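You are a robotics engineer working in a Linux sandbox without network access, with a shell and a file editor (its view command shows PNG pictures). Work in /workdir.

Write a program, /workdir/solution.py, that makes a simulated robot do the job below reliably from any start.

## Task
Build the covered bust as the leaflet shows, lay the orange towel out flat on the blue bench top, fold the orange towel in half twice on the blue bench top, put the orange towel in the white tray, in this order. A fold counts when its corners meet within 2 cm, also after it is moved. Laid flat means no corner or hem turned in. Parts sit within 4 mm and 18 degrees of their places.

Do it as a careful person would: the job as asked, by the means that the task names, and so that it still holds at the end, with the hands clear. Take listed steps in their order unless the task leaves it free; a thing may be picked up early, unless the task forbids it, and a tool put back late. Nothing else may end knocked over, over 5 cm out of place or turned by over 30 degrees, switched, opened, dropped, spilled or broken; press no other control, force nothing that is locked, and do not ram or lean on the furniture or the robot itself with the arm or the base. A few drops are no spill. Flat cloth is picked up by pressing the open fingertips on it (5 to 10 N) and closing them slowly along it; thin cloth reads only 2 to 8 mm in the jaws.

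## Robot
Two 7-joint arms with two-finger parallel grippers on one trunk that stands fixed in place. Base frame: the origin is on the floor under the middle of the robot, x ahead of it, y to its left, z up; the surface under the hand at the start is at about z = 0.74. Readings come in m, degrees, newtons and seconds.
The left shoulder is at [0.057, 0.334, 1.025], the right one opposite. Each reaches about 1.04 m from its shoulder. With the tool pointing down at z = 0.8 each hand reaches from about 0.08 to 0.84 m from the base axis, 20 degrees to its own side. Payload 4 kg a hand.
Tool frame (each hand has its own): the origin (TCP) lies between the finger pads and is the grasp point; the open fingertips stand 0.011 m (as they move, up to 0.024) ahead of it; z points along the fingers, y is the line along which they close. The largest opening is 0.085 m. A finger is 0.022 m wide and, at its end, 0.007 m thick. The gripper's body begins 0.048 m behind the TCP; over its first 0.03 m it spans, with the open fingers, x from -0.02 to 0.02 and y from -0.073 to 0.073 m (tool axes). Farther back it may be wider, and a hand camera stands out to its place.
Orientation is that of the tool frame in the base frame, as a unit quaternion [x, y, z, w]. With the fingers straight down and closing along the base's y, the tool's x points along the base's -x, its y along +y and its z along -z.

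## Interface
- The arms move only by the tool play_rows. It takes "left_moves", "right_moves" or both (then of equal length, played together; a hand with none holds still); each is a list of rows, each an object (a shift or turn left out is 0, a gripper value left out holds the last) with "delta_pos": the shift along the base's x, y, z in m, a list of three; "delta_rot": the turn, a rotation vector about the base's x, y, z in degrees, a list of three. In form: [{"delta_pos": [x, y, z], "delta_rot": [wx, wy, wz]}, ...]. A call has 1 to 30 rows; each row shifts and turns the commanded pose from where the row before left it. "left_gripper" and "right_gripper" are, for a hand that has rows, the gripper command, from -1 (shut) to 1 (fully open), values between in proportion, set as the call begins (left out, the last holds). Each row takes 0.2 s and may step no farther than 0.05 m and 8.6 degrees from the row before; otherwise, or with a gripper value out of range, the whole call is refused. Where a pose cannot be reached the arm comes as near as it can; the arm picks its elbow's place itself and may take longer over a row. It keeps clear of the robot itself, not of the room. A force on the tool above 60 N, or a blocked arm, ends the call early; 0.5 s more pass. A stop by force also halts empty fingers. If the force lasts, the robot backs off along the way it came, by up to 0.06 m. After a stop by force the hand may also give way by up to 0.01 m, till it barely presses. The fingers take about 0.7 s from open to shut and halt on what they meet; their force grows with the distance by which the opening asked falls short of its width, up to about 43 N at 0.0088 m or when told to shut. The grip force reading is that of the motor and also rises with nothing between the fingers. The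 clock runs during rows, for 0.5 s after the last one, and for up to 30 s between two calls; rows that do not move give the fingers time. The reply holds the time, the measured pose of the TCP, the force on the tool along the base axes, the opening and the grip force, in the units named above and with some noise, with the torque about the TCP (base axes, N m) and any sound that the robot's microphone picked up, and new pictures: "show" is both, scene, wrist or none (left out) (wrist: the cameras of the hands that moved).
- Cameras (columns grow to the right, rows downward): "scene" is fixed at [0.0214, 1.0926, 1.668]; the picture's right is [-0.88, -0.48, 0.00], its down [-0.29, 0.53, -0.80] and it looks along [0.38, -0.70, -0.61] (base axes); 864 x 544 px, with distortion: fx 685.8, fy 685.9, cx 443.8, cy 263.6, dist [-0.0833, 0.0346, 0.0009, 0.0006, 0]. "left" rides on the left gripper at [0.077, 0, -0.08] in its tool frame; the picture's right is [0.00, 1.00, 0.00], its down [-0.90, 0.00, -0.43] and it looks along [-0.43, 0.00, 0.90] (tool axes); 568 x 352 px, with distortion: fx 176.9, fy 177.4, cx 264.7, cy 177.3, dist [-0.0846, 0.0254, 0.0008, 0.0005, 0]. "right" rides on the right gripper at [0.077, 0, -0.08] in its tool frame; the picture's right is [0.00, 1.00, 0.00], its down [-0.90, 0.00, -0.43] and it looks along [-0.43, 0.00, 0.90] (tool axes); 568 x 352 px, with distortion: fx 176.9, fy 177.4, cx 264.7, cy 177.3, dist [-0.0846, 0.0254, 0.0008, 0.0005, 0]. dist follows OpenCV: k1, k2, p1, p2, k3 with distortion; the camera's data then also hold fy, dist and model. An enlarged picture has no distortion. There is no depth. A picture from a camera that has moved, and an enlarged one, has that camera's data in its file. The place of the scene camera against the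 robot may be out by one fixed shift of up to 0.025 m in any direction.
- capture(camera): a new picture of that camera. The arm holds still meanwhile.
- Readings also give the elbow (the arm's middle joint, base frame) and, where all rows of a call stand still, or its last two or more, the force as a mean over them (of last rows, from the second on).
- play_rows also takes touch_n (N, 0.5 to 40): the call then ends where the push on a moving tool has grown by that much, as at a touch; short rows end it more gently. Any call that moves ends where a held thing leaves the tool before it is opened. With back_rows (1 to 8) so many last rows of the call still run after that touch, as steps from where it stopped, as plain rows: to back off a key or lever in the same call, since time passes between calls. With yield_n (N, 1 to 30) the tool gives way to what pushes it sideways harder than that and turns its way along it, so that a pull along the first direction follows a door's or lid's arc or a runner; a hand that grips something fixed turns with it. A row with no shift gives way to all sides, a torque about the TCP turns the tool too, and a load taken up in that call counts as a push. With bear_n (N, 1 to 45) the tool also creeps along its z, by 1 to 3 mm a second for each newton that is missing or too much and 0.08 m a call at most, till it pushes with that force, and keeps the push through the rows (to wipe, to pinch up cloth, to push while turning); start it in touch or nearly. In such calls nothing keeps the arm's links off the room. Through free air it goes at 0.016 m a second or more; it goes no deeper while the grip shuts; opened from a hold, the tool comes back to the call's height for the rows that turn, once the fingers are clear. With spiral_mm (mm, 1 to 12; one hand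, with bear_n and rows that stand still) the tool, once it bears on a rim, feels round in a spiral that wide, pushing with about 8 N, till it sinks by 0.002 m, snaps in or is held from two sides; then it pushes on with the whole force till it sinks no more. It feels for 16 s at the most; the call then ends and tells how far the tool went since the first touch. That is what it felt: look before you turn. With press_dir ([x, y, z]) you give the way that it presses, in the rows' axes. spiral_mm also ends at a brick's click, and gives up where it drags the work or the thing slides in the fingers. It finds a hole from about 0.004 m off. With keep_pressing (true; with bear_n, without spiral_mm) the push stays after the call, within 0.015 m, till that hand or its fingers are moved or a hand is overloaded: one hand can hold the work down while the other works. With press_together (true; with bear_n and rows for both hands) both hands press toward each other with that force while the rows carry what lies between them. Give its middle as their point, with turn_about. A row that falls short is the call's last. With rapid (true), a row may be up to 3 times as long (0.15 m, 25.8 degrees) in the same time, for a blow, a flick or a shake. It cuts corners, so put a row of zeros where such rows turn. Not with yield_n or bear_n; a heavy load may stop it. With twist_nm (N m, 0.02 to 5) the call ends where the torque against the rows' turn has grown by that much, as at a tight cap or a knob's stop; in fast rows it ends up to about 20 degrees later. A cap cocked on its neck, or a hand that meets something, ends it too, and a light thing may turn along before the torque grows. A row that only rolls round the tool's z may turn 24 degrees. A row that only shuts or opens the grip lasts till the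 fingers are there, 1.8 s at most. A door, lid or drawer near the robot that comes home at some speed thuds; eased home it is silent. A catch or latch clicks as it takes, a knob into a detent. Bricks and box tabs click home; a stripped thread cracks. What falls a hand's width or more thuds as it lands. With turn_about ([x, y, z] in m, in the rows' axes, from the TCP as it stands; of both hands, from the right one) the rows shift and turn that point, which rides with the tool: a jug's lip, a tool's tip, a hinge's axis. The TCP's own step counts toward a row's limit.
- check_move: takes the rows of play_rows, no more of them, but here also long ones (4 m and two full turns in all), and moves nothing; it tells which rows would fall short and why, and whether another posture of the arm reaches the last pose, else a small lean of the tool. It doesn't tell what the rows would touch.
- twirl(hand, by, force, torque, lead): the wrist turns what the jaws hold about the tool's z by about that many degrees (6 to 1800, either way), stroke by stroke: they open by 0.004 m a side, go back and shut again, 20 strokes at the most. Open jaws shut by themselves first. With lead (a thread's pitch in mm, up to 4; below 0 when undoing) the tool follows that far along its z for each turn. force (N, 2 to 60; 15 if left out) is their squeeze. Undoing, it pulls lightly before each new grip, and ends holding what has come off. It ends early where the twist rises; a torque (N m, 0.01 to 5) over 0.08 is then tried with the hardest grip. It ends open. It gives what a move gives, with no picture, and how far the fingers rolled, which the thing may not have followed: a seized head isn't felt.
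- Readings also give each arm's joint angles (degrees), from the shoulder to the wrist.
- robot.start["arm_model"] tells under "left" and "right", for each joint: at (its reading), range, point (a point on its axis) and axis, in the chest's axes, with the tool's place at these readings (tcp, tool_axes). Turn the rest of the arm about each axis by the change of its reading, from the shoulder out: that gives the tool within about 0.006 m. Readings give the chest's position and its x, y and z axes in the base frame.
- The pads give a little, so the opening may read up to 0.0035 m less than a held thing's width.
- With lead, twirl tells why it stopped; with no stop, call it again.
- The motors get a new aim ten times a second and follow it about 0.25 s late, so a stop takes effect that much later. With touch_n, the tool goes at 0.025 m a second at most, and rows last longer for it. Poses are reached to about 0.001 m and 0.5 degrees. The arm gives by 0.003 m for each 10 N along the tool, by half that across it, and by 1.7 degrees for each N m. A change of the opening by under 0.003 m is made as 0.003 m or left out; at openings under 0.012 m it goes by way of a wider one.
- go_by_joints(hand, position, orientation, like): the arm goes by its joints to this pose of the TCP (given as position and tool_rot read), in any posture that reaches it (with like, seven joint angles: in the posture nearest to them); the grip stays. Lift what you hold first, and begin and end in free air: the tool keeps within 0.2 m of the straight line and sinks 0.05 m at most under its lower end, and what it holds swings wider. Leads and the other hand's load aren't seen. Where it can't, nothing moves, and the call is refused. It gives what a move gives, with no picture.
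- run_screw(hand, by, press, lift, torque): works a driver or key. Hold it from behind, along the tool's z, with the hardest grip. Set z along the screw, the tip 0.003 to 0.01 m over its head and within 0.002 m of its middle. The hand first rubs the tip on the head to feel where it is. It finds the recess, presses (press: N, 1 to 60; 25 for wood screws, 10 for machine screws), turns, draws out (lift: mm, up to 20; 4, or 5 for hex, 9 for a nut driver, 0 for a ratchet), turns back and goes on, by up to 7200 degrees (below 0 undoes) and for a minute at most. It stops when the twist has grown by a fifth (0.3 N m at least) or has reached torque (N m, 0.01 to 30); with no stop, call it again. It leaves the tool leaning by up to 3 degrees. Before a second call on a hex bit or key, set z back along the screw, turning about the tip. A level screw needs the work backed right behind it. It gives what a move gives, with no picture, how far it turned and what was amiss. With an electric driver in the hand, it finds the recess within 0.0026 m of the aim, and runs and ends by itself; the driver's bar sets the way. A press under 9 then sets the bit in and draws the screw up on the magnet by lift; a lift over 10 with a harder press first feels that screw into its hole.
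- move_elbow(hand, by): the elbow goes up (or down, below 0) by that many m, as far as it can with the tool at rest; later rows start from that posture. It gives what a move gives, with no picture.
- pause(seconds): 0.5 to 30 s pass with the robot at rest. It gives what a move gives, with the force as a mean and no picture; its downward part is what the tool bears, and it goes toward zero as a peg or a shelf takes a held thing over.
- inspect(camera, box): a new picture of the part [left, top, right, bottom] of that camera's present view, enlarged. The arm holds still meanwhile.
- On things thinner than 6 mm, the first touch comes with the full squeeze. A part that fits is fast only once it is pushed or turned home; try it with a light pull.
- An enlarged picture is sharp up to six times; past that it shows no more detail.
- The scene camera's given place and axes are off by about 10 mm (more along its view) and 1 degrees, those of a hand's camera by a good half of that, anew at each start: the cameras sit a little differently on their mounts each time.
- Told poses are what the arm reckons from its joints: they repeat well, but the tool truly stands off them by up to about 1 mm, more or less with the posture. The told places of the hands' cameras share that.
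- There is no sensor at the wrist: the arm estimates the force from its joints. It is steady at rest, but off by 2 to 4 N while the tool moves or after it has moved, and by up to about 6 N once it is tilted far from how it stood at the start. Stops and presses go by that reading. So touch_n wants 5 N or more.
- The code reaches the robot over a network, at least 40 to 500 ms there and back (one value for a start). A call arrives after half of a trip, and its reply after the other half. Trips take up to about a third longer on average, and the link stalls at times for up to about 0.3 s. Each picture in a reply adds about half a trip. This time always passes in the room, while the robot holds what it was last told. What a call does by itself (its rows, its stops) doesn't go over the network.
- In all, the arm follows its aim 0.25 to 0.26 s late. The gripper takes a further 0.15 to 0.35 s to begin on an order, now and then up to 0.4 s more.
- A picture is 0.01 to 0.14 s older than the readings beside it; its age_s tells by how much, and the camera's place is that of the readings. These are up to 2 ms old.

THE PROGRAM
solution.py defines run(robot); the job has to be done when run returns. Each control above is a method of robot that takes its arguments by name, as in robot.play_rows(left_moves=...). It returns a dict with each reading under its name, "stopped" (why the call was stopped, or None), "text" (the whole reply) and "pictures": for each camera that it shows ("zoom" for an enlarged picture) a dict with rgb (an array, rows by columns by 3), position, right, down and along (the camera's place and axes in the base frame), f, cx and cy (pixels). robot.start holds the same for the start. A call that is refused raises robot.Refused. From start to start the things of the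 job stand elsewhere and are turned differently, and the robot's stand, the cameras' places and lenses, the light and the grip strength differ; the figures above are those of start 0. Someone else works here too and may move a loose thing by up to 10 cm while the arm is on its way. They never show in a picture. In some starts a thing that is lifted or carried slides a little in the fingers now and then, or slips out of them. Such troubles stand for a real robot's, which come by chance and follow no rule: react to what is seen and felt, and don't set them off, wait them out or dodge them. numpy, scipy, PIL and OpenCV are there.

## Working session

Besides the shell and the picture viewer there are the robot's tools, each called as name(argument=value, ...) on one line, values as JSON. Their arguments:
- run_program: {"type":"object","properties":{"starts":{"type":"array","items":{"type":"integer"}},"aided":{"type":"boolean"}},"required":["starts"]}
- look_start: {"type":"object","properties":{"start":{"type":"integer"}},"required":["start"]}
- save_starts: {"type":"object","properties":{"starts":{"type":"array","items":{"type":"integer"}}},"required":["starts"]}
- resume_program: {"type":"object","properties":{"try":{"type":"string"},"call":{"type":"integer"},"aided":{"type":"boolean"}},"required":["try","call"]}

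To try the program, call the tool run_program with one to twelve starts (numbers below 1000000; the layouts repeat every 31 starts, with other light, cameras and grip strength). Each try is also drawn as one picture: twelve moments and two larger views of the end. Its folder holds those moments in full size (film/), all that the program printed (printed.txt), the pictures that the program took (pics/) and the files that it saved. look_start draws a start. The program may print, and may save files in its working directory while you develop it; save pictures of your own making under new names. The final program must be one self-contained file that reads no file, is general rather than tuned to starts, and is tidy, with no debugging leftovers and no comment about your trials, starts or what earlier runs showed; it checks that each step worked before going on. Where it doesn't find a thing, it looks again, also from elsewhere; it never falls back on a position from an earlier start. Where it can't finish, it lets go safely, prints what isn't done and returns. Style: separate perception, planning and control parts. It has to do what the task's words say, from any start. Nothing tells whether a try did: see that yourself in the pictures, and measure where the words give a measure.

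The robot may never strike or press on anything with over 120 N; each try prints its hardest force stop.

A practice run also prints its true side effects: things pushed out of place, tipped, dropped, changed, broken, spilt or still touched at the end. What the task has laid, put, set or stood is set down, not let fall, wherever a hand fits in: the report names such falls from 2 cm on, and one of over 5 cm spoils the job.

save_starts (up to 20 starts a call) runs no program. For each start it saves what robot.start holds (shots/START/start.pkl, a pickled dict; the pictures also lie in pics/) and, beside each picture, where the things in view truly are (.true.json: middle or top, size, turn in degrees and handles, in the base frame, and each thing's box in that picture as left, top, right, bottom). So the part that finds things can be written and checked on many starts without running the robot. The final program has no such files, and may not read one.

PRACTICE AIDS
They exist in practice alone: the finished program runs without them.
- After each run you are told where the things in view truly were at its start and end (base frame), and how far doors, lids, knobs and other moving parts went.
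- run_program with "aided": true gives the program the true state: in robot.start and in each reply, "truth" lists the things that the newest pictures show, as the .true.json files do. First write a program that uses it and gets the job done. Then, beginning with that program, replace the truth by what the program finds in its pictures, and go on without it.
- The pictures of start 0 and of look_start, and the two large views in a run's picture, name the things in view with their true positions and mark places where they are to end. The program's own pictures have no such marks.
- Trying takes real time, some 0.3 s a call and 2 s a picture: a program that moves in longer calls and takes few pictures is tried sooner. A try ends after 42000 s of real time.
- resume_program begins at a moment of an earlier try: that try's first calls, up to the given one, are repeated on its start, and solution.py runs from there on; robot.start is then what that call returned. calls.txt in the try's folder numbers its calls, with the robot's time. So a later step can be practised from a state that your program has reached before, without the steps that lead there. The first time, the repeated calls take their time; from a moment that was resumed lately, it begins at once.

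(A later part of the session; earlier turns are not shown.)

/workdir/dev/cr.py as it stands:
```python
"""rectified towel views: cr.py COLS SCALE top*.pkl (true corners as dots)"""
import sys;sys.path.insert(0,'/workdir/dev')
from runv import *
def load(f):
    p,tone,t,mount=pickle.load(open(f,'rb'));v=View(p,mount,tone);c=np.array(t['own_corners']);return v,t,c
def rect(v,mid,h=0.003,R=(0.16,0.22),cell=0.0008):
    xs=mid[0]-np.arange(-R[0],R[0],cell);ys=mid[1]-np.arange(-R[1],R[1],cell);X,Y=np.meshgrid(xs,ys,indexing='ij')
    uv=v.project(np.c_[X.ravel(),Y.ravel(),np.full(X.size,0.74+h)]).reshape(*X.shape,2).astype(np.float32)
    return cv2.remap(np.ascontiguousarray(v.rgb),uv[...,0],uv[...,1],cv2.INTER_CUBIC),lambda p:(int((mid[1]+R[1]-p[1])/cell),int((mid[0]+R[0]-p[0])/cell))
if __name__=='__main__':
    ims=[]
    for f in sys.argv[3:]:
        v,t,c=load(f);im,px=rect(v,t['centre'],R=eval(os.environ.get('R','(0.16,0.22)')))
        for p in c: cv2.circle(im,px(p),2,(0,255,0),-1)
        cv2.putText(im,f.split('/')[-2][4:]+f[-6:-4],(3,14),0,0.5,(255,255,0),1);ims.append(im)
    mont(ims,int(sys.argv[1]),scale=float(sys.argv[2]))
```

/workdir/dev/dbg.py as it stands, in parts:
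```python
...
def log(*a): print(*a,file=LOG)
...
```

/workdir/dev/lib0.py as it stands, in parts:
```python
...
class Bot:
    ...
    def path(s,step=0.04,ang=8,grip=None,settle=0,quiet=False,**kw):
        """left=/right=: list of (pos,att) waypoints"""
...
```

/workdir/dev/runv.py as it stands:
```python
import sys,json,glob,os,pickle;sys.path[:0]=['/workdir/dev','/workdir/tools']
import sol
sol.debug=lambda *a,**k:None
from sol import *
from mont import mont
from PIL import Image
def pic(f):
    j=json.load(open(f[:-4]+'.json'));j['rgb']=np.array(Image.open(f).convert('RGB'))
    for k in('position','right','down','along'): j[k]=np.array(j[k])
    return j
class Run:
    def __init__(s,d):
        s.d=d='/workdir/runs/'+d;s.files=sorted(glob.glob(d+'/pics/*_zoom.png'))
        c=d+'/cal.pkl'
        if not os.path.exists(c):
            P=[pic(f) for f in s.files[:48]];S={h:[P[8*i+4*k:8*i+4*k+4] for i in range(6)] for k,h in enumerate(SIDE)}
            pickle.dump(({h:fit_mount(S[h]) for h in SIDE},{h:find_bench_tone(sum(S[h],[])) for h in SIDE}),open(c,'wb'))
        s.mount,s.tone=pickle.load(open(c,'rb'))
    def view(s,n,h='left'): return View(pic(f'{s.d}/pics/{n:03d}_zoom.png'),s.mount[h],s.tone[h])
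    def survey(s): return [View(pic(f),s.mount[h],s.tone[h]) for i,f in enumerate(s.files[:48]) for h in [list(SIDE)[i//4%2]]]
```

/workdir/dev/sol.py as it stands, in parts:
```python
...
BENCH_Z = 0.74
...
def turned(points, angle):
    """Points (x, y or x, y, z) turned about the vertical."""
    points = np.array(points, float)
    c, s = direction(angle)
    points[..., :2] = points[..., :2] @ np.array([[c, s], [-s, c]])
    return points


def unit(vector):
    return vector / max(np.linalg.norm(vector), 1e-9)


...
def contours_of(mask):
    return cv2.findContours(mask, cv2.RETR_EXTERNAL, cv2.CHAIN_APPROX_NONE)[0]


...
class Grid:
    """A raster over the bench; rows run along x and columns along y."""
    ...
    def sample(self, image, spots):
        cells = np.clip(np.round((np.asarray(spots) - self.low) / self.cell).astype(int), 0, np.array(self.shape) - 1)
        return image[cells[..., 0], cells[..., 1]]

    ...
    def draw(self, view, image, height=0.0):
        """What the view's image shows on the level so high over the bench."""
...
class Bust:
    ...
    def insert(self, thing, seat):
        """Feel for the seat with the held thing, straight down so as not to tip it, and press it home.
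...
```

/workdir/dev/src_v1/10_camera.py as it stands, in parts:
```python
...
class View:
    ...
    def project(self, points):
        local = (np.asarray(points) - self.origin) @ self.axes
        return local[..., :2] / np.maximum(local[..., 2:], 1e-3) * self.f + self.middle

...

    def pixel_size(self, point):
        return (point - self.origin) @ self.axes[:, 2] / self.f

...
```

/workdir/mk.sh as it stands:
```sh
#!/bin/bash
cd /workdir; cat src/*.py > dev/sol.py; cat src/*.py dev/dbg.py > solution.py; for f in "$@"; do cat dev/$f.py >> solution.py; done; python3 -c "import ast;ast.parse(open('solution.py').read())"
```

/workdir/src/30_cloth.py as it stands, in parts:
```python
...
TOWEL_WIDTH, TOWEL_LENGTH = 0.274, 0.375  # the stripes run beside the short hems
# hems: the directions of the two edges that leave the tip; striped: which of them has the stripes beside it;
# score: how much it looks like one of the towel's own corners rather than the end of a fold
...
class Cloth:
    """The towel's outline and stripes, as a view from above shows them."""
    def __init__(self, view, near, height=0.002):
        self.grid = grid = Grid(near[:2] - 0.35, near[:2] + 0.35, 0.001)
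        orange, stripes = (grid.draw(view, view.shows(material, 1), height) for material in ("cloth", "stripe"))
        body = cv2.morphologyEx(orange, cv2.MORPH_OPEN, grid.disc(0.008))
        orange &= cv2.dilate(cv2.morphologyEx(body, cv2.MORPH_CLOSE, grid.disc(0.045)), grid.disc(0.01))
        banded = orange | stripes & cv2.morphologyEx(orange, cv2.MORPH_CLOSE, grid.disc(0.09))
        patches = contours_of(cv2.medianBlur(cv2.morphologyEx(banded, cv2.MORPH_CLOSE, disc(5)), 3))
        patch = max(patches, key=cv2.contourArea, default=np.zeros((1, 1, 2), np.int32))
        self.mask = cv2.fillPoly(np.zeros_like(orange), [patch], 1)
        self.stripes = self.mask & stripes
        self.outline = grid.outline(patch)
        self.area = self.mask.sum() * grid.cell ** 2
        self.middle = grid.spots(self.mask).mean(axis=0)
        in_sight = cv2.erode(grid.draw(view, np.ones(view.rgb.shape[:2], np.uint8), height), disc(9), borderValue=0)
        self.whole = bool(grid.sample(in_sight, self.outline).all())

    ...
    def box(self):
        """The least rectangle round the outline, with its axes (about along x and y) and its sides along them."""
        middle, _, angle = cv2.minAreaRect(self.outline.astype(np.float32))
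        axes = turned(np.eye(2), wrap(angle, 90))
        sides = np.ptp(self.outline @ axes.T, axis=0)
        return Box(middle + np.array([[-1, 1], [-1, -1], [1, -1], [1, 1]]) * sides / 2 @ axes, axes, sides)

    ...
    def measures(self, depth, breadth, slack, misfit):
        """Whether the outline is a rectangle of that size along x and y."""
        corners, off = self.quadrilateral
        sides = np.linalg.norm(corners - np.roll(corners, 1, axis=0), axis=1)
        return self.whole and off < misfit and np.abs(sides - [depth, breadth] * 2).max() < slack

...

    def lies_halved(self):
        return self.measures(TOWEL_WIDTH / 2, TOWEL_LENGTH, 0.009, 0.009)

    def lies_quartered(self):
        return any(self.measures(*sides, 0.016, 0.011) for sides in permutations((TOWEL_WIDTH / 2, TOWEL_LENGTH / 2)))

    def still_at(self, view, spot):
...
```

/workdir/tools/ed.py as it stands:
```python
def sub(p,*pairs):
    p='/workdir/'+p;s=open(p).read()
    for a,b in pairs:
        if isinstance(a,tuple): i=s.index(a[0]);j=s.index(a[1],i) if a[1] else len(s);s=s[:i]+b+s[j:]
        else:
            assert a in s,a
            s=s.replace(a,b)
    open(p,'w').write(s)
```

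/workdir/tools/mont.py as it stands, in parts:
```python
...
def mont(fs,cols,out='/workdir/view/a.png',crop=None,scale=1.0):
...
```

View /workdir/view/a.png

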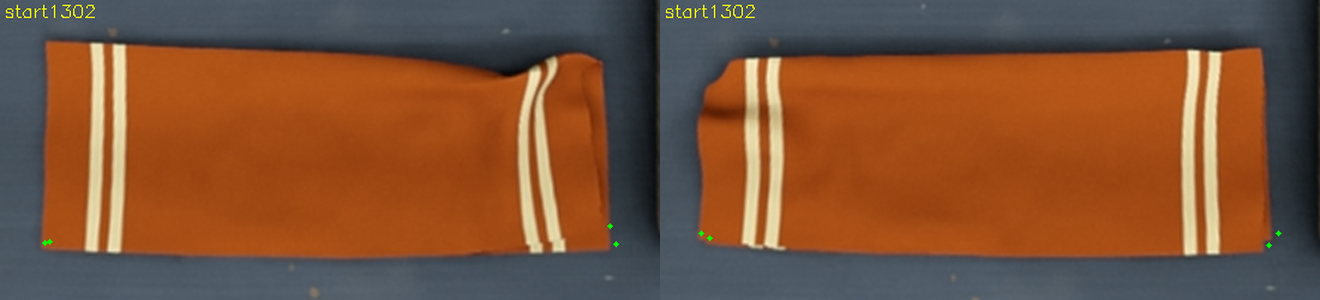

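```bash
cd /workdir; grep -B5 -A3 "STOP" runs/057_start16/log.txt | sed -n 1,200p | grep -A4 -B5 "STOP.*\(force\|N\b\)" | tail -14 | cut -c1-230; grep -h "STOP" runs/057_*/log.txt | sed 's/STOP [0-9.]*//; s/[-0-9.]\+/N/g' | sort | uniq -c | sort -rn | cut -c1-200; grep -h "laid inward.*False" -B2 runs/057_*/log.txt | cut -c1-170
```

```text
#481 t1000 pairs [(0.32, [475, -76, 546, 153], 1), (0.26, [496, -236, 567, -150], 0)] | w 85.3 F [0.3, 1.0, 0.3] j7 90
#491 t1018 pinched [('left', array([266.2,   1.1,  16. ]), 2.3), ('right', array([-108.6,   -0. ,   -0. ]), 2.3)] | w 2.3 F [-4.3, 2.4, 5.0] j7 -129
#494 t1025 stretched 0.246 | w 2.3 F [-1.7, -2.4, -2.1] j7 -128
#497 t1036 laid inward [ 1.  -0.1] outward (0, -1) False | w 4.3 F [12.6, 4.5, -2.7] j7 -123
#497 t1036 give up [0.0043, 0.0023] | w 4.3 F [12.6, 4.5, -2.7] j7 -123
  STOP 1043.1 stopped in row 10 (left hand): the force on the tool passed its limit at 77 N (the readings are from after the stop)
#500 t1043 trailed left False 0.002 | w 2.0 F [-0.2, 3.0, 3.5] j7 -118
#505 t1054 VIEW22 [[424, -155, 4], [555, -354, 1], [662, -7, 1], [394, -28, 12]] open 0.7 top 44 area 0.65 whole False misfit 75 sides [238.7 251.3 237.5 404.4]
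#507 t1057 VIEW23 [[424, -155, 4], [555, -354, 1], [662, -7, 1], [394, -28, 12]] open 0.7 top 44 area 0.69 whole True misfit 48 sides [278.4 250.2 211.7 396.4]
#507 t1057 pairs [(0.61, [647, -43, 408, -58], 1), (0.62, [626, -18, 529, -327], 0)] | w 85.3 F [-0.8, 1.5, 0.7] j7 78
     40    stopped in row N (left hand): the force on the tool changed by as much as was asked
      7    stopped in row N (left hand): the held thing left the tool
      5    stopped in row N (right hand): the held thing left the tool
      3    stopped in row N (left hand): the force on the tool passed its limit at N N (the readings are from after the stop)
#149 t234 pinched [('left', array([-17.7,  22.9,  -7.3]), 2.3), ('right', array([-201.8,   -0. ,    0. ]), 2.3)] | w 2.3 F [-1.8, -1.2, 8.1] j7 102
#152 t242 stretched 0.128 | w 2.3 F [-1.4, -7.5, -0.6] j7 145
#155 t252 laid inward [0.4 0.9] outward (0, 1) False | w 2.3 F [-22.6, 5.1, 10.6] j7 146
--
#491 t1018 pinched [('left', array([266.2,   1.1,  16. ]), 2.3), ('right', array([-108.6,   -0. ,   -0. ]), 2.3)] | w 2.3 F [-4.3, 2.4, 5.0] j7 -129
#494 t1025 stretched 0.246 | w 2.3 F [-1.7, -2.4, -2.1] j7 -128
#497 t1036 laid inward [ 1.  -0.1] outward (0, -1) False | w 4.3 F [12.6, 4.5, -2.7] j7 -123
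--
#708 t1388 pinched [('left', array([16.2,  0. ,  0. ]), 2.4), ('right', array([16.7,  0. ,  0. ]), 2.4)] | w 2.4 F [-1.5, 0.6, 7.0] j7 108
#711 t1395 stretched 0.233 | w 2.4 F [-0.6, -9.9, 0.2] j7 30
#714 t1405 laid inward [ 1. -0.] outward (0, -1) False | w 2.4 F [12.6, 0.0, -0.3] j7 -72
--
#448 t950 pinched [('left', array([-0.9,  0. , -0. ]), 2.3), ('right', array([3.6, 0. , 0. ]), 2.9)] | w 2.3 F [-2.5, 1.3, 7.6] j7 121
#451 t957 stretched 0.235 | w 2.3 F [0.6, -6.7, -0.6] j7 35
#454 t968 laid inward [ 1. -0.] outward (0, -1) False | w 2.3 F [12.3, 1.1, 1.8] j7 -74
--
#217 t415 pinched [('left', array([101.4,  -0. ,   0. ]), 2.3), ('right', array([-213.5,    6.7,   -4.4]), 3.2)] | w 2.3 F [-2.3, 0.1, 3.5] j7 -2
#223 t425 stretched 0.257 | w 2.3 F [-0.9, -3.8, -1.7] j7 35
#226 t436 laid inward [1. 0.] outward (0, 1) False | w 2.3 F [-9.3, -0.6, 1.5] j7 136
```

```bash
cd /workdir && ls runs/057_start16 | head -8; sed -n 495,501p runs/057_start16/calls.txt | cut -c1-420; echo; sed -n 714p runs/057_start17/calls.txt | cut -c1-600
```

```text
calls.txt
film
film.png
log.txt
pics
printed.txt
solution.py
state.pkl
495 1025.2 s check_move
496 1031.9 s play_rows
497 1035.7 s play_rows
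498 1039.0 s play_rows
499 1040.5 s play_rows
500 1043.1 s play_rows
501 1044.6 s play_rows

714 1405.4 s play_rows
```

```bash
cd /workdir && cat > dev/fv.py <<'E'
"""fold verification features vs truth: fv.py RUNS..."""
import sys,re,glob;sys.path.insert(0,'/workdir/dev')
from cr import *
np.set_printoptions(linewidth=200,precision=0,suppress=True)
def items(runs):
    for f in sorted(sum((glob.glob(f'/workdir/runs/{r}_*/log.txt') for r in runs),[])):
        d=os.path.dirname(f);last=None
        for l in open(f):
            if m:=re.search(r'VIEW(\d+) (\[\[.*?\]\]) open ([\d.]+)',l):
                c=np.array(eval(m[2]),float);D=np.linalg.norm(c[:,None]-c,axis=2)
                if last is not None and np.abs(c-last).max()<2: continue
                last=c;pr=np.sort(D,1)[:,1].max()
                if 0.23<float(m[3])<0.33 and D.max()<70: yield d,int(m[1]),2,D.max(),c
                elif 0.47<float(m[3])<0.55 and pr<45 and D.max()>340: yield d,int(m[1]),1,pr,c
def cloth_of(d,n,k,c):
    v,t,_=load(f'{d}/top{n:02d}.pkl');tray=c[:,2].min()>3.5 and k==2 and t['centre'][1]<-0.25
    cl=Cloth(v,np.array(t['centre'][:2]),0.002*2**k+0.004*tray);way=np.array([1.0,0])
    if k==2: way=turned(unit(np.array(t['centre'][:2])-c[:,:2].mean(0)/1000),36)
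    return cl,way
if __name__=='__main__':
    out=[]
    for d,n,k,e,c in items(sys.argv[1:]):
        cl,way=cloth_of(d,n,k,c);out.append((k,e,d[-11:],n,cl,way))
    for k,e,d,n,cl,way in sorted(out,key=lambda o:o[:2]):
        print(k,f'{e:3.0f}',d,n,*[np.array(x)*1000 for x in cl.fold_features(way,k)],cl.lies_halved() if k==1 else cl.lies_quartered(way))
E
python3 - <<'E'
import sys;sys.path.insert(0,'/workdir/tools')
from ed import sub
sub('/workdir/src/30_cloth.py',
("    def lies_halved(self):\n        return self.measures(TOWEL_WIDTH / 2, TOWEL_LENGTH, 0.009, 0.009)\n\n    def lies_quartered(self):\n        return any(self.measures(*sides, 0.016, 0.011) for sides in permutations((TOWEL_WIDTH / 2, TOWEL_LENGTH / 2)))\n",
'''    def axis_near(self, way):
        return max(np.r_[self.box.axes, -self.box.axes], key=lambda axis: axis @ way)

    def overhang(self, end, side):
        """How far the lower layers stand out from the top layer's corner, toward that striped end and that open side.

        The top layer's stripes run to its corner; where they step aside, they are those of a lower layer.
        """
        axes = np.c_[self.axis_near(end), self.axis_near(side)]
        outline, spots = (self.outline - self.middle) @ axes, (self.grid.spots(self.stripes) - self.middle) @ axes
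        spots = spots[spots[:, 0] > outline[:, 0].max() - 0.085]
        course = []
        for across in np.arange(0, 0.1, 0.001):
            row = spots[np.abs(spots[:, 1] - across) < 0.0008, 0]
            if len(row) < 12 or abs(np.ptp(row) - STRIPES_BREADTH) > 0.004:
                break
            course.append([np.median([row.min(), row.max()]) + STRIPES_INSET, across])
            if abs(course[-1][0] - course[max(len(course) - 4, 0)][0]) > 0.0022:
                course = course[:-2]
                break
        if len(course) < 10:
            return np.full(2, np.inf)
        corner = np.array([course[-4][0], course[-1][1]])
        return outline[(outline > corner - 0.07).all(axis=1)].max(axis=0) - corner

    def fold_features(self, crease_side, folds):
        ahead = self.axis_near(crease_side)
        left = turned(ahead, 90)
        points = (self.outline - self.middle) @ np.c_[ahead, left]
        if folds == 1:
            return (self.overhang(-left, -ahead), self.overhang(left, -ahead),
                    [np.ptp(points[np.abs(points[:, 1] - at) < 0.02, 0]) for at in (-0.13, 0, 0.13)], np.ptp(points[:, 1]))
        return (self.overhang(-ahead, left), [np.ptp(points[np.abs(points[:, 1] - at) < 0.015, 0]) for at in (-0.04, 0.04)],
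                [np.ptp(points[np.abs(points[:, 0] - at) < 0.025, 1]) for at in (-0.065, 0.06)])

    def lies_halved(self):
        return self.measures(TOWEL_WIDTH / 2, TOWEL_LENGTH, 0.009, 0.009)

    def lies_quartered(self, crease_side):
        return any(self.measures(*sides, 0.016, 0.011) for sides in permutations((TOWEL_WIDTH / 2, TOWEL_LENGTH / 2)))
'''),
("# hems: the directions","STRIPES_INSET, STRIPES_BREADTH = 0.0415, 0.024  # of the pair: from the hem to its middle, and over both\n# hems: the directions"))
E
./mk.sh d1; python3 dev/fv.py 057 058 059 06? 07? 08? 2>&1 | cut -c1-150
```

```text
Traceback (most recent call last):
  File "/workdir/dev/fv.py", line 25, in <module>
    print(k,f'{e:3.0f}',d,n,*[np.array(x)*1000 for x in cl.fold_features(way,k)],cl.lies_halved() if k==1 else cl.lies_quartered(way))
                                                        ^^^^^^^^^^^^^^^^
AttributeError: 'Cloth' object has no attribute 'fold_features'Traceback (most recent call last):
  File "<stdin>", line 3, in <module>
  File "/workdir/tools/ed.py", line 2, in sub
    p='/workdir/'+p;s=open(p).read()
                      ~~~~^^^
FileNotFoundError: [Errno 2] No such file or directory: '/workdir//workdir/src/30_cloth.py'
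```

```bash
cd /workdir && python3 - <<'E'
import sys;sys.path.insert(0,'/workdir/tools')
from ed import sub
sub('src/30_cloth.py',
("    def lies_halved(self):\n",
'''    def axis_near(self, way):
        return max(np.r_[self.box.axes, -self.box.axes], key=lambda axis: axis @ way)

    def overhang(self, end, side):
        """How far the lower layers stand out from the top layer's corner, toward that striped end and that open side.

        The top layer's stripes run to its corner; where they step aside, they are those of a lower layer.
        """
        axes = np.c_[self.axis_near(end), self.axis_near(side)]
        outline, spots = (self.outline - self.middle) @ axes, (self.grid.spots(self.stripes) - self.middle) @ axes
        spots = spots[spots[:, 0] > outline[:, 0].max() - 0.085]
        course = []
        for across in np.arange(0, 0.1, 0.001):
            row = spots[np.abs(spots[:, 1] - across) < 0.0008, 0]
            if len(row) < 12 or abs(np.ptp(row) - STRIPES_BREADTH) > 0.004:
                break
            course.append([(row.min() + row.max()) / 2 + STRIPES_INSET, across])
            if abs(course[-1][0] - course[max(len(course) - 4, 0)][0]) > 0.0022:
                course = course[:-2]
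                break
        if len(course) < 10:
            return np.full(2, np.inf)
        corner = np.array([course[-4][0], course[-1][1]])
        return outline[(outline > corner - 0.07).all(axis=1)].max(axis=0) - corner

    def fold_features(self, crease_side, folds):
        ahead = self.axis_near(crease_side)
        left = turned(ahead, 90)
        points = (self.outline - self.middle) @ np.c_[ahead, left]
        if folds == 1:
            return (self.overhang(-left, -ahead), self.overhang(left, -ahead),
                    [np.ptp(points[np.abs(points[:, 1] - at) < 0.02, 0]) for at in (-0.13, 0, 0.13)], np.ptp(points[:, 1]))
        return (self.overhang(-ahead, left), [np.ptp(points[np.abs(points[:, 1] - at) < 0.015, 0]) for at in (-0.04, 0.04)],
                [np.ptp(points[np.abs(points[:, 0] - at) < 0.025, 1]) for at in (-0.065, 0.06)])

    def lies_halved(self):
'''),("def lies_quartered(self):","def lies_quartered(self, crease_side):"),
("# hems: the directions","STRIPES_INSET, STRIPES_BREADTH = 0.0415, 0.024  # of the pair: from the hem to its middle, and over both\n# hems: the directions"))
E
./mk.sh d1; python3 dev/fv.py 057 058 059 06? 07? 08? 2>&1 | sed 's/\. / /g; s/\.\]/]/g' | cut -c1-150
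```

```text
1   6 057_start17 15 [-0  4] [-1  3] [136 137 137] 372.6720022848012 False
1   7 057_start15 5 [1 7] [-0  3] [138 137 139] 379.68210502520174 True
1   7 /057_start0 10 [4 4] [-1  2] [138 137 137] 379.1691746732506 True
1   7 057_start14 10 [2 2] [-0  2] [139 137 138] 382.0 True
1   8 057_start11 19 [2 2] [-1 23] [138 135 138] 376.2464306353556 True
1   9 057_start17 28 [-1  2] [0 1] [137 138 138] 379.42482598828707 False
1   9 057_start16 17 [0 4] [4 2] [137 136 136] 382.5278731021504 True
1  10 057_start17 21 [4 3] [-2  4] [136 134 138] 379.0801325457591 True
1  10 086_start13 2 [5 1] [-1  5] [136 134 130] 380.06823256846934 False
1  10 /057_start8 34 [3 2] [-2  3] [137 136 141] 378.4548009246636 True
1  11 057_start17 12 [5 1] [-1  4] [138 136 139] 380.0501830586709 True
1  11 058_start17 1 [4 3] [-1  3] [138 136 138] 380.0247585910628 True
1  11 059_start17 1 [ 5 50] [-2  1] [138 138 137] 380.0 True
1  11 060_start17 1 [ 5 50] [-2  1] [138 138 137] 380.0 True
1  11 076_start17 1 [5 1] [-2  2] [138 137 138] 381.01579055418614 True
1  11 077_start17 1 [5 1] [-2  2] [138 137 138] 381.01579055418614 True
1  11 078_start17 1 [5 1] [-2  2] [138 137 138] 381.01579055418614 True
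1  11 079_start17 1 [5 2] [-2  2] [138 137 138] 381.01579055418614 True
1  11 080_start17 1 [5 1] [-2  2] [138 137 138] 381.01579055418614 True
1  11 081_start17 1 [5 1] [-2  2] [138 137 138] 381.01579055418614 True
1  11 082_start17 1 [5 1] [-2  2] [138 137 138] 381.01579055418614 True
1  11 083_start17 1 [5 2] [-2  2] [138 137 138] 381.01579055418614 True
1  11 084_start17 1 [5 1] [-2  2] [138 137 138] 381.01579055418614 True
1  11 /057_start0 26 [1 2] [-0  2] [138 137 140] 385.0511126008488 True
1  12 057_start11 9 [0 1] [1 2] [137 139 138] 382.0506507788406 True
1  13 085_start13 2 [-0  2] [-0  1] [129 136 139] 376.9345861889799 False
1  13 /057_start7 4 [-0  2] [3 3] [139 140 140] 380.06432575646875 True
1  14 057_start17 46 [-1  2] [6 1] [136 137 136] 383.0212686024609 True
1  15 /057_start8 50 [1 3] [1 3] [139 138 138] 379.08107136115996 True
1  16 057_start16 34 [2 2] [-0  3] [139 137 139] 378.07517794901855 True
1  17 057_start17 19 [-1  4] [4 2] [131 138 137] 380.27286661233853 False
1  19 057_start13 22 [0 3] [1 2] [133 137 137] 376.00162374858115 True
1  23 /057_start7 53 [2 2] [2 1] [137 137 137] 382.1217467096413 True
1  24 /057_start8 40 [6 2] [-4 19] [136 137 133] 379.0935966470775 True
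1  26 057_start13 10 [-1 20] [4 3] [136 135 136] 379.71083775398927 True
1  26 /057_start8 26 [-4 15] [6 2] [137 136 135] 381.7910189554402 False
1  33 057_start16 15 [-0  4] [-1  3] [139 138 139] 374.00439188820013 False
1  38 057_start13 14 [-2 31] [12  3] [150 139 139] 386.9054693217679 False
1  39 057_start13 15 [-1 32] [10  7] [152 140 140] 383.92634362754904 False
1  39 057_start13 16 [-2 31] [11  6] [150 140 139] 383.9749179673546 False
2  13 057_start14 12 [ 3 53] [190 193] [140 138] True
2  13 074_start15 2 [ 2 22] [188 190] [141 131] True
2  14 065_start15 2 [inf inf] [187 191] [143 123] False
2  14 064_start15 2 [8 8] [181 190] [141 125] False
2  15 057_start11 10 [9 4] [190 192] [147 140] True
2  16 057_start15 6 [4 2] [189 190] [139 139] True
2  16 061_start15 1 [5 2] [188 191] [140 139] True
2  16 062_start15 1 [4 2] [189 190] [140 139] True
2  16 063_start15 1 [4 2] [189 190] [140 139] True
2  16 064_start15 1 [4 2] [189 190] [140 139] True
2  16 065_start15 1 [4 2] [189 190] [140 139] True
2  16 071_start15 1 [4 2] [189 190] [140 139] True
2  16 074_start15 1 [4 2] [189 190] [140 139] True
2  16 075_start15 1 [4 2] [189 190] [140 139] True
2  16 072_start13 2 [ 3 31] [187 188] [137 131] True
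2  17 084_start17 2 [2 2] [189 189] [141 138] True
2  17 057_start11 20 [6 3] [189 192] [143 136] True
2  17 057_start13 23 [4 2] [188 190] [136 137] True
2  17 066_start13 1 [4 1] [189 190] [136 137] True
2  17 067_start13 1 [5 2] [189 190] [137 137] True
2  17 068_start13 1 [4 2] [189 190] [137 137] True
2  17 069_start13 1 [5 2] [189 190] [137 137] True
2  17 070_start13 1 [4 2] [189 190] [137 137] True
2  17 072_start13 1 [4 2] [189 190] [137 137] True
2  17 073_start13 1 [4 2] [189 190] [137 137] True
2  17 080_start17 2 [-0  7] [188 189] [145 139] True
2  17 061_start15 2 [ 4 39] [190 194] [142 138] True
2  18 057_start14 11 [4 4] [190 191] [141 140] True
2  18 083_start17 2 [2 7] [189 191] [144 139] True
2  18 /057_start8 52 [1 4] [191 191] [139 137] True
2  18 /057_start8 51 [1 1] [188 186] [140 137] True
2  18 /057_start0 27 [8 2] [190 189] [144 137] True
2  18 058_start17 2 [3 9] [187 191] [147 138] True
2  19 076_start17 2 [13  3] [189 193] [145 137] False
2  19 057_start11 21 [16  6] [187 190] [142 138] True
2  20 063_start15 2 [7 7] [190 192] [116  94] False
2  20 078_start17 2 [15  3] [187 187] [141 138] True
2  23 057_start16 36 [12  1] [189 193] [146 136] True
2  24 057_start11 11 [16  5] [191 192] [150 139] False
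2  25 057_start15 7 [inf inf] [188 195] [142 138] True
2  25 /057_start8 35 [11  3] [188 192] [152 139] False
2  25 082_start17 2 [ 3 17] [189 192] [154 140] False
2  26 /057_start0 28 [14 48] [187 192] [137 137] True
2  26 057_start16 37 [14 37] [187 195] [137 137] True
2  31 079_start17 2 [17  3] [187 200] [152 142] True
2  32 073_start13 2 [inf inf] [188 189] [134 124] False
2  32 057_start16 18 [14  2] [185 189] [143 142] False
2  32 062_start15 2 [inf inf] [199 206] [156 137] False
2  33 057_start13 11 [-0 13] [188 191] [150 138] False
2  35 057_start13 24 [inf inf] [190 196] [141 139] True
2  38 /057_start7 5 [18 16] [195 199] [156 142] False
2  42 075_start15 2 [6 8] [188 186] [144 131] True
2  45 059_start17 2 [13  6] [191 201] [150 135] False
2  51 /057_start7 54 [26  4] [197 210] [157 139] False
2  52 057_start17 47 [14  4] [190 196] [162 146] False
2  52 057_start17 48 [15  1] [190 197] [160 145] False
2  63 081_start17 2 [12 32] [190 203] [171 147] False
2  64 057_start17 13 [27  2] [196 210] [161 141] False
2  65 057_start17 22 [30 48] [197 209] [162 140] False
2  67 070_start13 2 [inf inf] [177 190] [137 124] False
```

```bash
cd /workdir && cat > dev/fm.py <<'E'
from fv import *
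ims=[]
want=[a.split(':') for a in sys.argv[1:]]
for r,n in want:
    for d,m,k,e,c in items([r[:3]]):
        if d.endswith(r) and m==int(n):
            cl,way=cloth_of(d,m,k,c);v,t,_=load(f'{d}/top{m:02d}.pkl');im=cl.grid.draw(v,v.rgb,0.002*2**k).copy()
            im[cl.stripes>0,0]=0;cv2.drawContours(im,contours_of(cl.mask),-1,(0,0,255),1)
            i,j=((cl.middle-cl.grid.low)*1000).astype(int);ims.append(np.ascontiguousarray(im[i-125:i+125,j-(125 if k==2 else 200):][::-1,:250][:,::-1]))
mont(ims,4,scale=1.4)
E
cd dev; python3 fm.py 059_start17:1 074_start15:2 057_start14:12 057_start15:7 072_start13:2 065_start15:2 057_start11:19 075_start15:2
```

```text
(no output)
```

View /workdir/view/a.png

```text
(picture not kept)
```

```bash
cd /workdir && python3 - <<'E'
import sys;sys.path.insert(0,'/workdir/tools')
from ed import sub
sub('src/30_cloth.py',
(("        axes = np.c_[self.axis_near(end), self.axis_near(side)]","    def fold_features"),
'''        axes = np.array([self.axis_near(end), self.axis_near(side)])
        outline = (self.outline - self.middle) @ axes.T
        along, across = outline[:, 0].max() + np.arange(-0.1, 0, 0.0005), np.arange(0, 0.1, 0.001)
        green = self.view.sample(self.middle + np.dstack(np.meshgrid(along, across)) @ axes, self.height)[..., 1]
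        match = cv2.matchTemplate(green, STRIPES[None], cv2.TM_CCOEFF)
        course, strength = along[match.argmax(axis=1) + len(STRIPES) // 2], match.max(axis=1)
        steps = np.abs(course[4:] - course[:-4]) > 0.0022
        last = np.argmax(np.r_[steps | (strength[2:-2] < 0.5 * strength[0]), True]) + 2
        corner = np.array([course[max(last - 5, 0)] + STRIPES_INSET, across[last]])
        return outline[(outline > corner - 0.07).all(axis=1)].max(axis=0, initial=0) - corner

'''),
("STRIPES_INSET, STRIPES_BREADTH = 0.0415, 0.024  # of the pair: from the hem to its middle, and over both\n",
 "STRIPES = np.repeat(np.float32([0, 1, 0, 1, 0]), [12, 18, 13, 18, 12])  # their lightness, each half millimetre across\nSTRIPES_INSET = 0.0415  # from the hem to the middle of the pair\n"),
("        self.grid = grid = Grid(near","        self.view, self.height = view, height\n        self.grid = grid = Grid(near"))
sub('src/10_camera.py',("    def pixel_size(self, point):",'''    def sample(self, spots, height=0.0):
        """The colours at rows of spots on the level so high over the bench."""
        pixels = self.project(np.insert(spots, 2, BENCH_Z + height, axis=-1)).astype(np.float32)
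        return cv2.remap(self.rgb.astype(np.float32), pixels, None, cv2.INTER_LINEAR)

    def pixel_size(self, point):'''))
E
./mk.sh d1; python3 dev/fv.py 057 058 059 06? 07? 08? 2>&1 | sed 's/\. / /g; s/\.\]/]/g; s/\.[0-9]\{5,\}//' | awk '!(($3 ~ /^0[678]/ || $3 ~ /^05[89]/) && $4==1)' | cut -c1-150
```

```text
1   6 057_start17 15 [0 2] [-1  2] [136 137 137] 372 False
1   7 057_start15 5 [1 1] [-0  1] [138 137 139] 379 True
1   7 /057_start0 10 [4 0] [-1 -1] [138 137 137] 379 True
1   7 057_start14 10 [ 1 -0] [-0 -0] [139 137 138] 382.0 True
1   8 057_start11 19 [2 0] [-2 -0] [138 135 138] 376 True
1   9 057_start17 28 [-1  1] [-0  0] [137 138 138] 379 False
1   9 057_start16 17 [0 1] [ 3 -0] [137 136 136] 382 True
1  10 057_start17 21 [3 1] [-2  2] [136 134 138] 379 True
1  10 086_start13 2 [ 4 -1] [-1  4] [136 134 130] 380 False
1  10 /057_start8 34 [4 2] [-2  1] [137 136 141] 378 True
1  11 057_start17 12 [ 4 -1] [-1  2] [138 136 139] 380 True
1  11 /057_start0 26 [ 1 -1] [-1 -1] [138 137 140] 385 True
1  12 057_start11 9 [ 0 -1] [0 0] [137 139 138] 382 True
1  13 085_start13 2 [-1 -1] [-1 -1] [129 136 139] 376 False
1  13 /057_start7 4 [-2 -0] [3 1] [139 140 140] 380 True
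1  14 057_start17 46 [-1  2] [6 0] [136 137 136] 383 True
1  15 /057_start8 50 [ 1 -0] [1 0] [139 138 138] 379 True
1  16 057_start16 34 [2 1] [-1  2] [139 137 139] 378 True
1  17 057_start17 19 [-1  2] [3 0] [131 138 137] 380 False
1  19 057_start13 22 [2 6] [0 2] [133 137 137] 376 True
1  23 /057_start7 53 [ 2 -1] [ 1 -1] [137 137 137] 382 True
1  24 /057_start8 40 [6 2] [-4 19] [136 137 133] 379 True
1  26 057_start13 10 [-1 20] [ 3 -0] [136 135 136] 379 True
1  26 /057_start8 26 [-3 15] [ 6 -0] [137 136 135] 381 False
1  33 057_start16 15 [-0  2] [-1  1] [139 138 139] 374 False
1  38 057_start13 14 [-2 32] [12  3] [150 139 139] 386 False
1  39 057_start13 15 [-2 31] [10  4] [152 140 140] 383 False
1  39 057_start13 16 [-2 31] [11  4] [150 140 139] 383 False
2  13 057_start14 12 [3 2] [190 193] [140 138] True
2  13 074_start15 2 [4 1] [188 190] [141 131] True
2  14 065_start15 2 [7 2] [187 191] [143 123] False
2  14 064_start15 2 [8 2] [181 190] [141 125] False
2  15 057_start11 10 [9 3] [190 192] [147 140] True
2  16 057_start15 6 [4 1] [189 190] [139 139] True
2  16 072_start13 2 [3 2] [187 188] [137 131] True
2  17 084_start17 2 [2 4] [189 189] [141 138] True
2  17 057_start11 20 [7 2] [189 192] [143 136] True
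2  17 057_start13 23 [3 3] [188 190] [136 137] True
2  17 080_start17 2 [0 6] [188 189] [145 139] True
2  17 061_start15 2 [6 1] [190 194] [142 138] True
2  18 057_start14 11 [4 4] [190 191] [141 140] True
2  18 083_start17 2 [2 7] [189 191] [144 139] True
2  18 /057_start8 52 [1 3] [191 191] [139 137] True
2  18 /057_start8 51 [-0  3] [188 186] [140 137] True
2  18 /057_start0 27 [7 1] [190 189] [144 137] True
2  18 058_start17 2 [3 9] [187 191] [147 138] True
2  19 076_start17 2 [12  2] [189 193] [145 137] False
2  19 057_start11 21 [15  2] [187 190] [142 138] True
2  20 063_start15 2 [6 8] [190 192] [116  94] False
2  20 078_start17 2 [15  2] [187 187] [141 138] True
2  23 057_start16 36 [11  1] [189 193] [146 136] True
2  24 057_start11 11 [16  5] [191 192] [150 139] False
2  25 057_start15 7 [20  3] [188 195] [142 138] True
2  25 /057_start8 35 [11  2] [188 192] [152 139] False
2  25 082_start17 2 [ 3 15] [189 192] [154 140] False
2  26 /057_start0 28 [17  4] [187 192] [137 137] True
2  26 057_start16 37 [16  1] [187 195] [137 137] True
2  31 079_start17 2 [16  2] [187 200] [152 142] True
2  32 073_start13 2 [9 2] [188 189] [134 124] False
2  32 057_start16 18 [14  1] [185 189] [143 142] False
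2  32 062_start15 2 [29 70] [199 206] [156 137] False
2  33 057_start13 11 [-1 14] [188 191] [150 138] False
2  35 057_start13 24 [27 10] [190 196] [141 139] True
2  38 /057_start7 5 [18 16] [195 199] [156 142] False
2  42 075_start15 2 [7 2] [188 186] [144 131] True
2  45 059_start17 2 [13  7] [191 201] [150 135] False
2  51 /057_start7 54 [26  0] [197 210] [157 139] False
2  52 057_start17 47 [14  2] [190 196] [162 146] False
2  52 057_start17 48 [15  0] [190 197] [160 145] False
2  63 081_start17 2 [11 32] [190 203] [171 147] False
2  64 057_start17 13 [26  1] [196 210] [161 141] False
2  65 057_start17 22 [33  2] [197 209] [162 140] False
2  67 070_start13 2 [2 0] [177 190] [137 124] False
```

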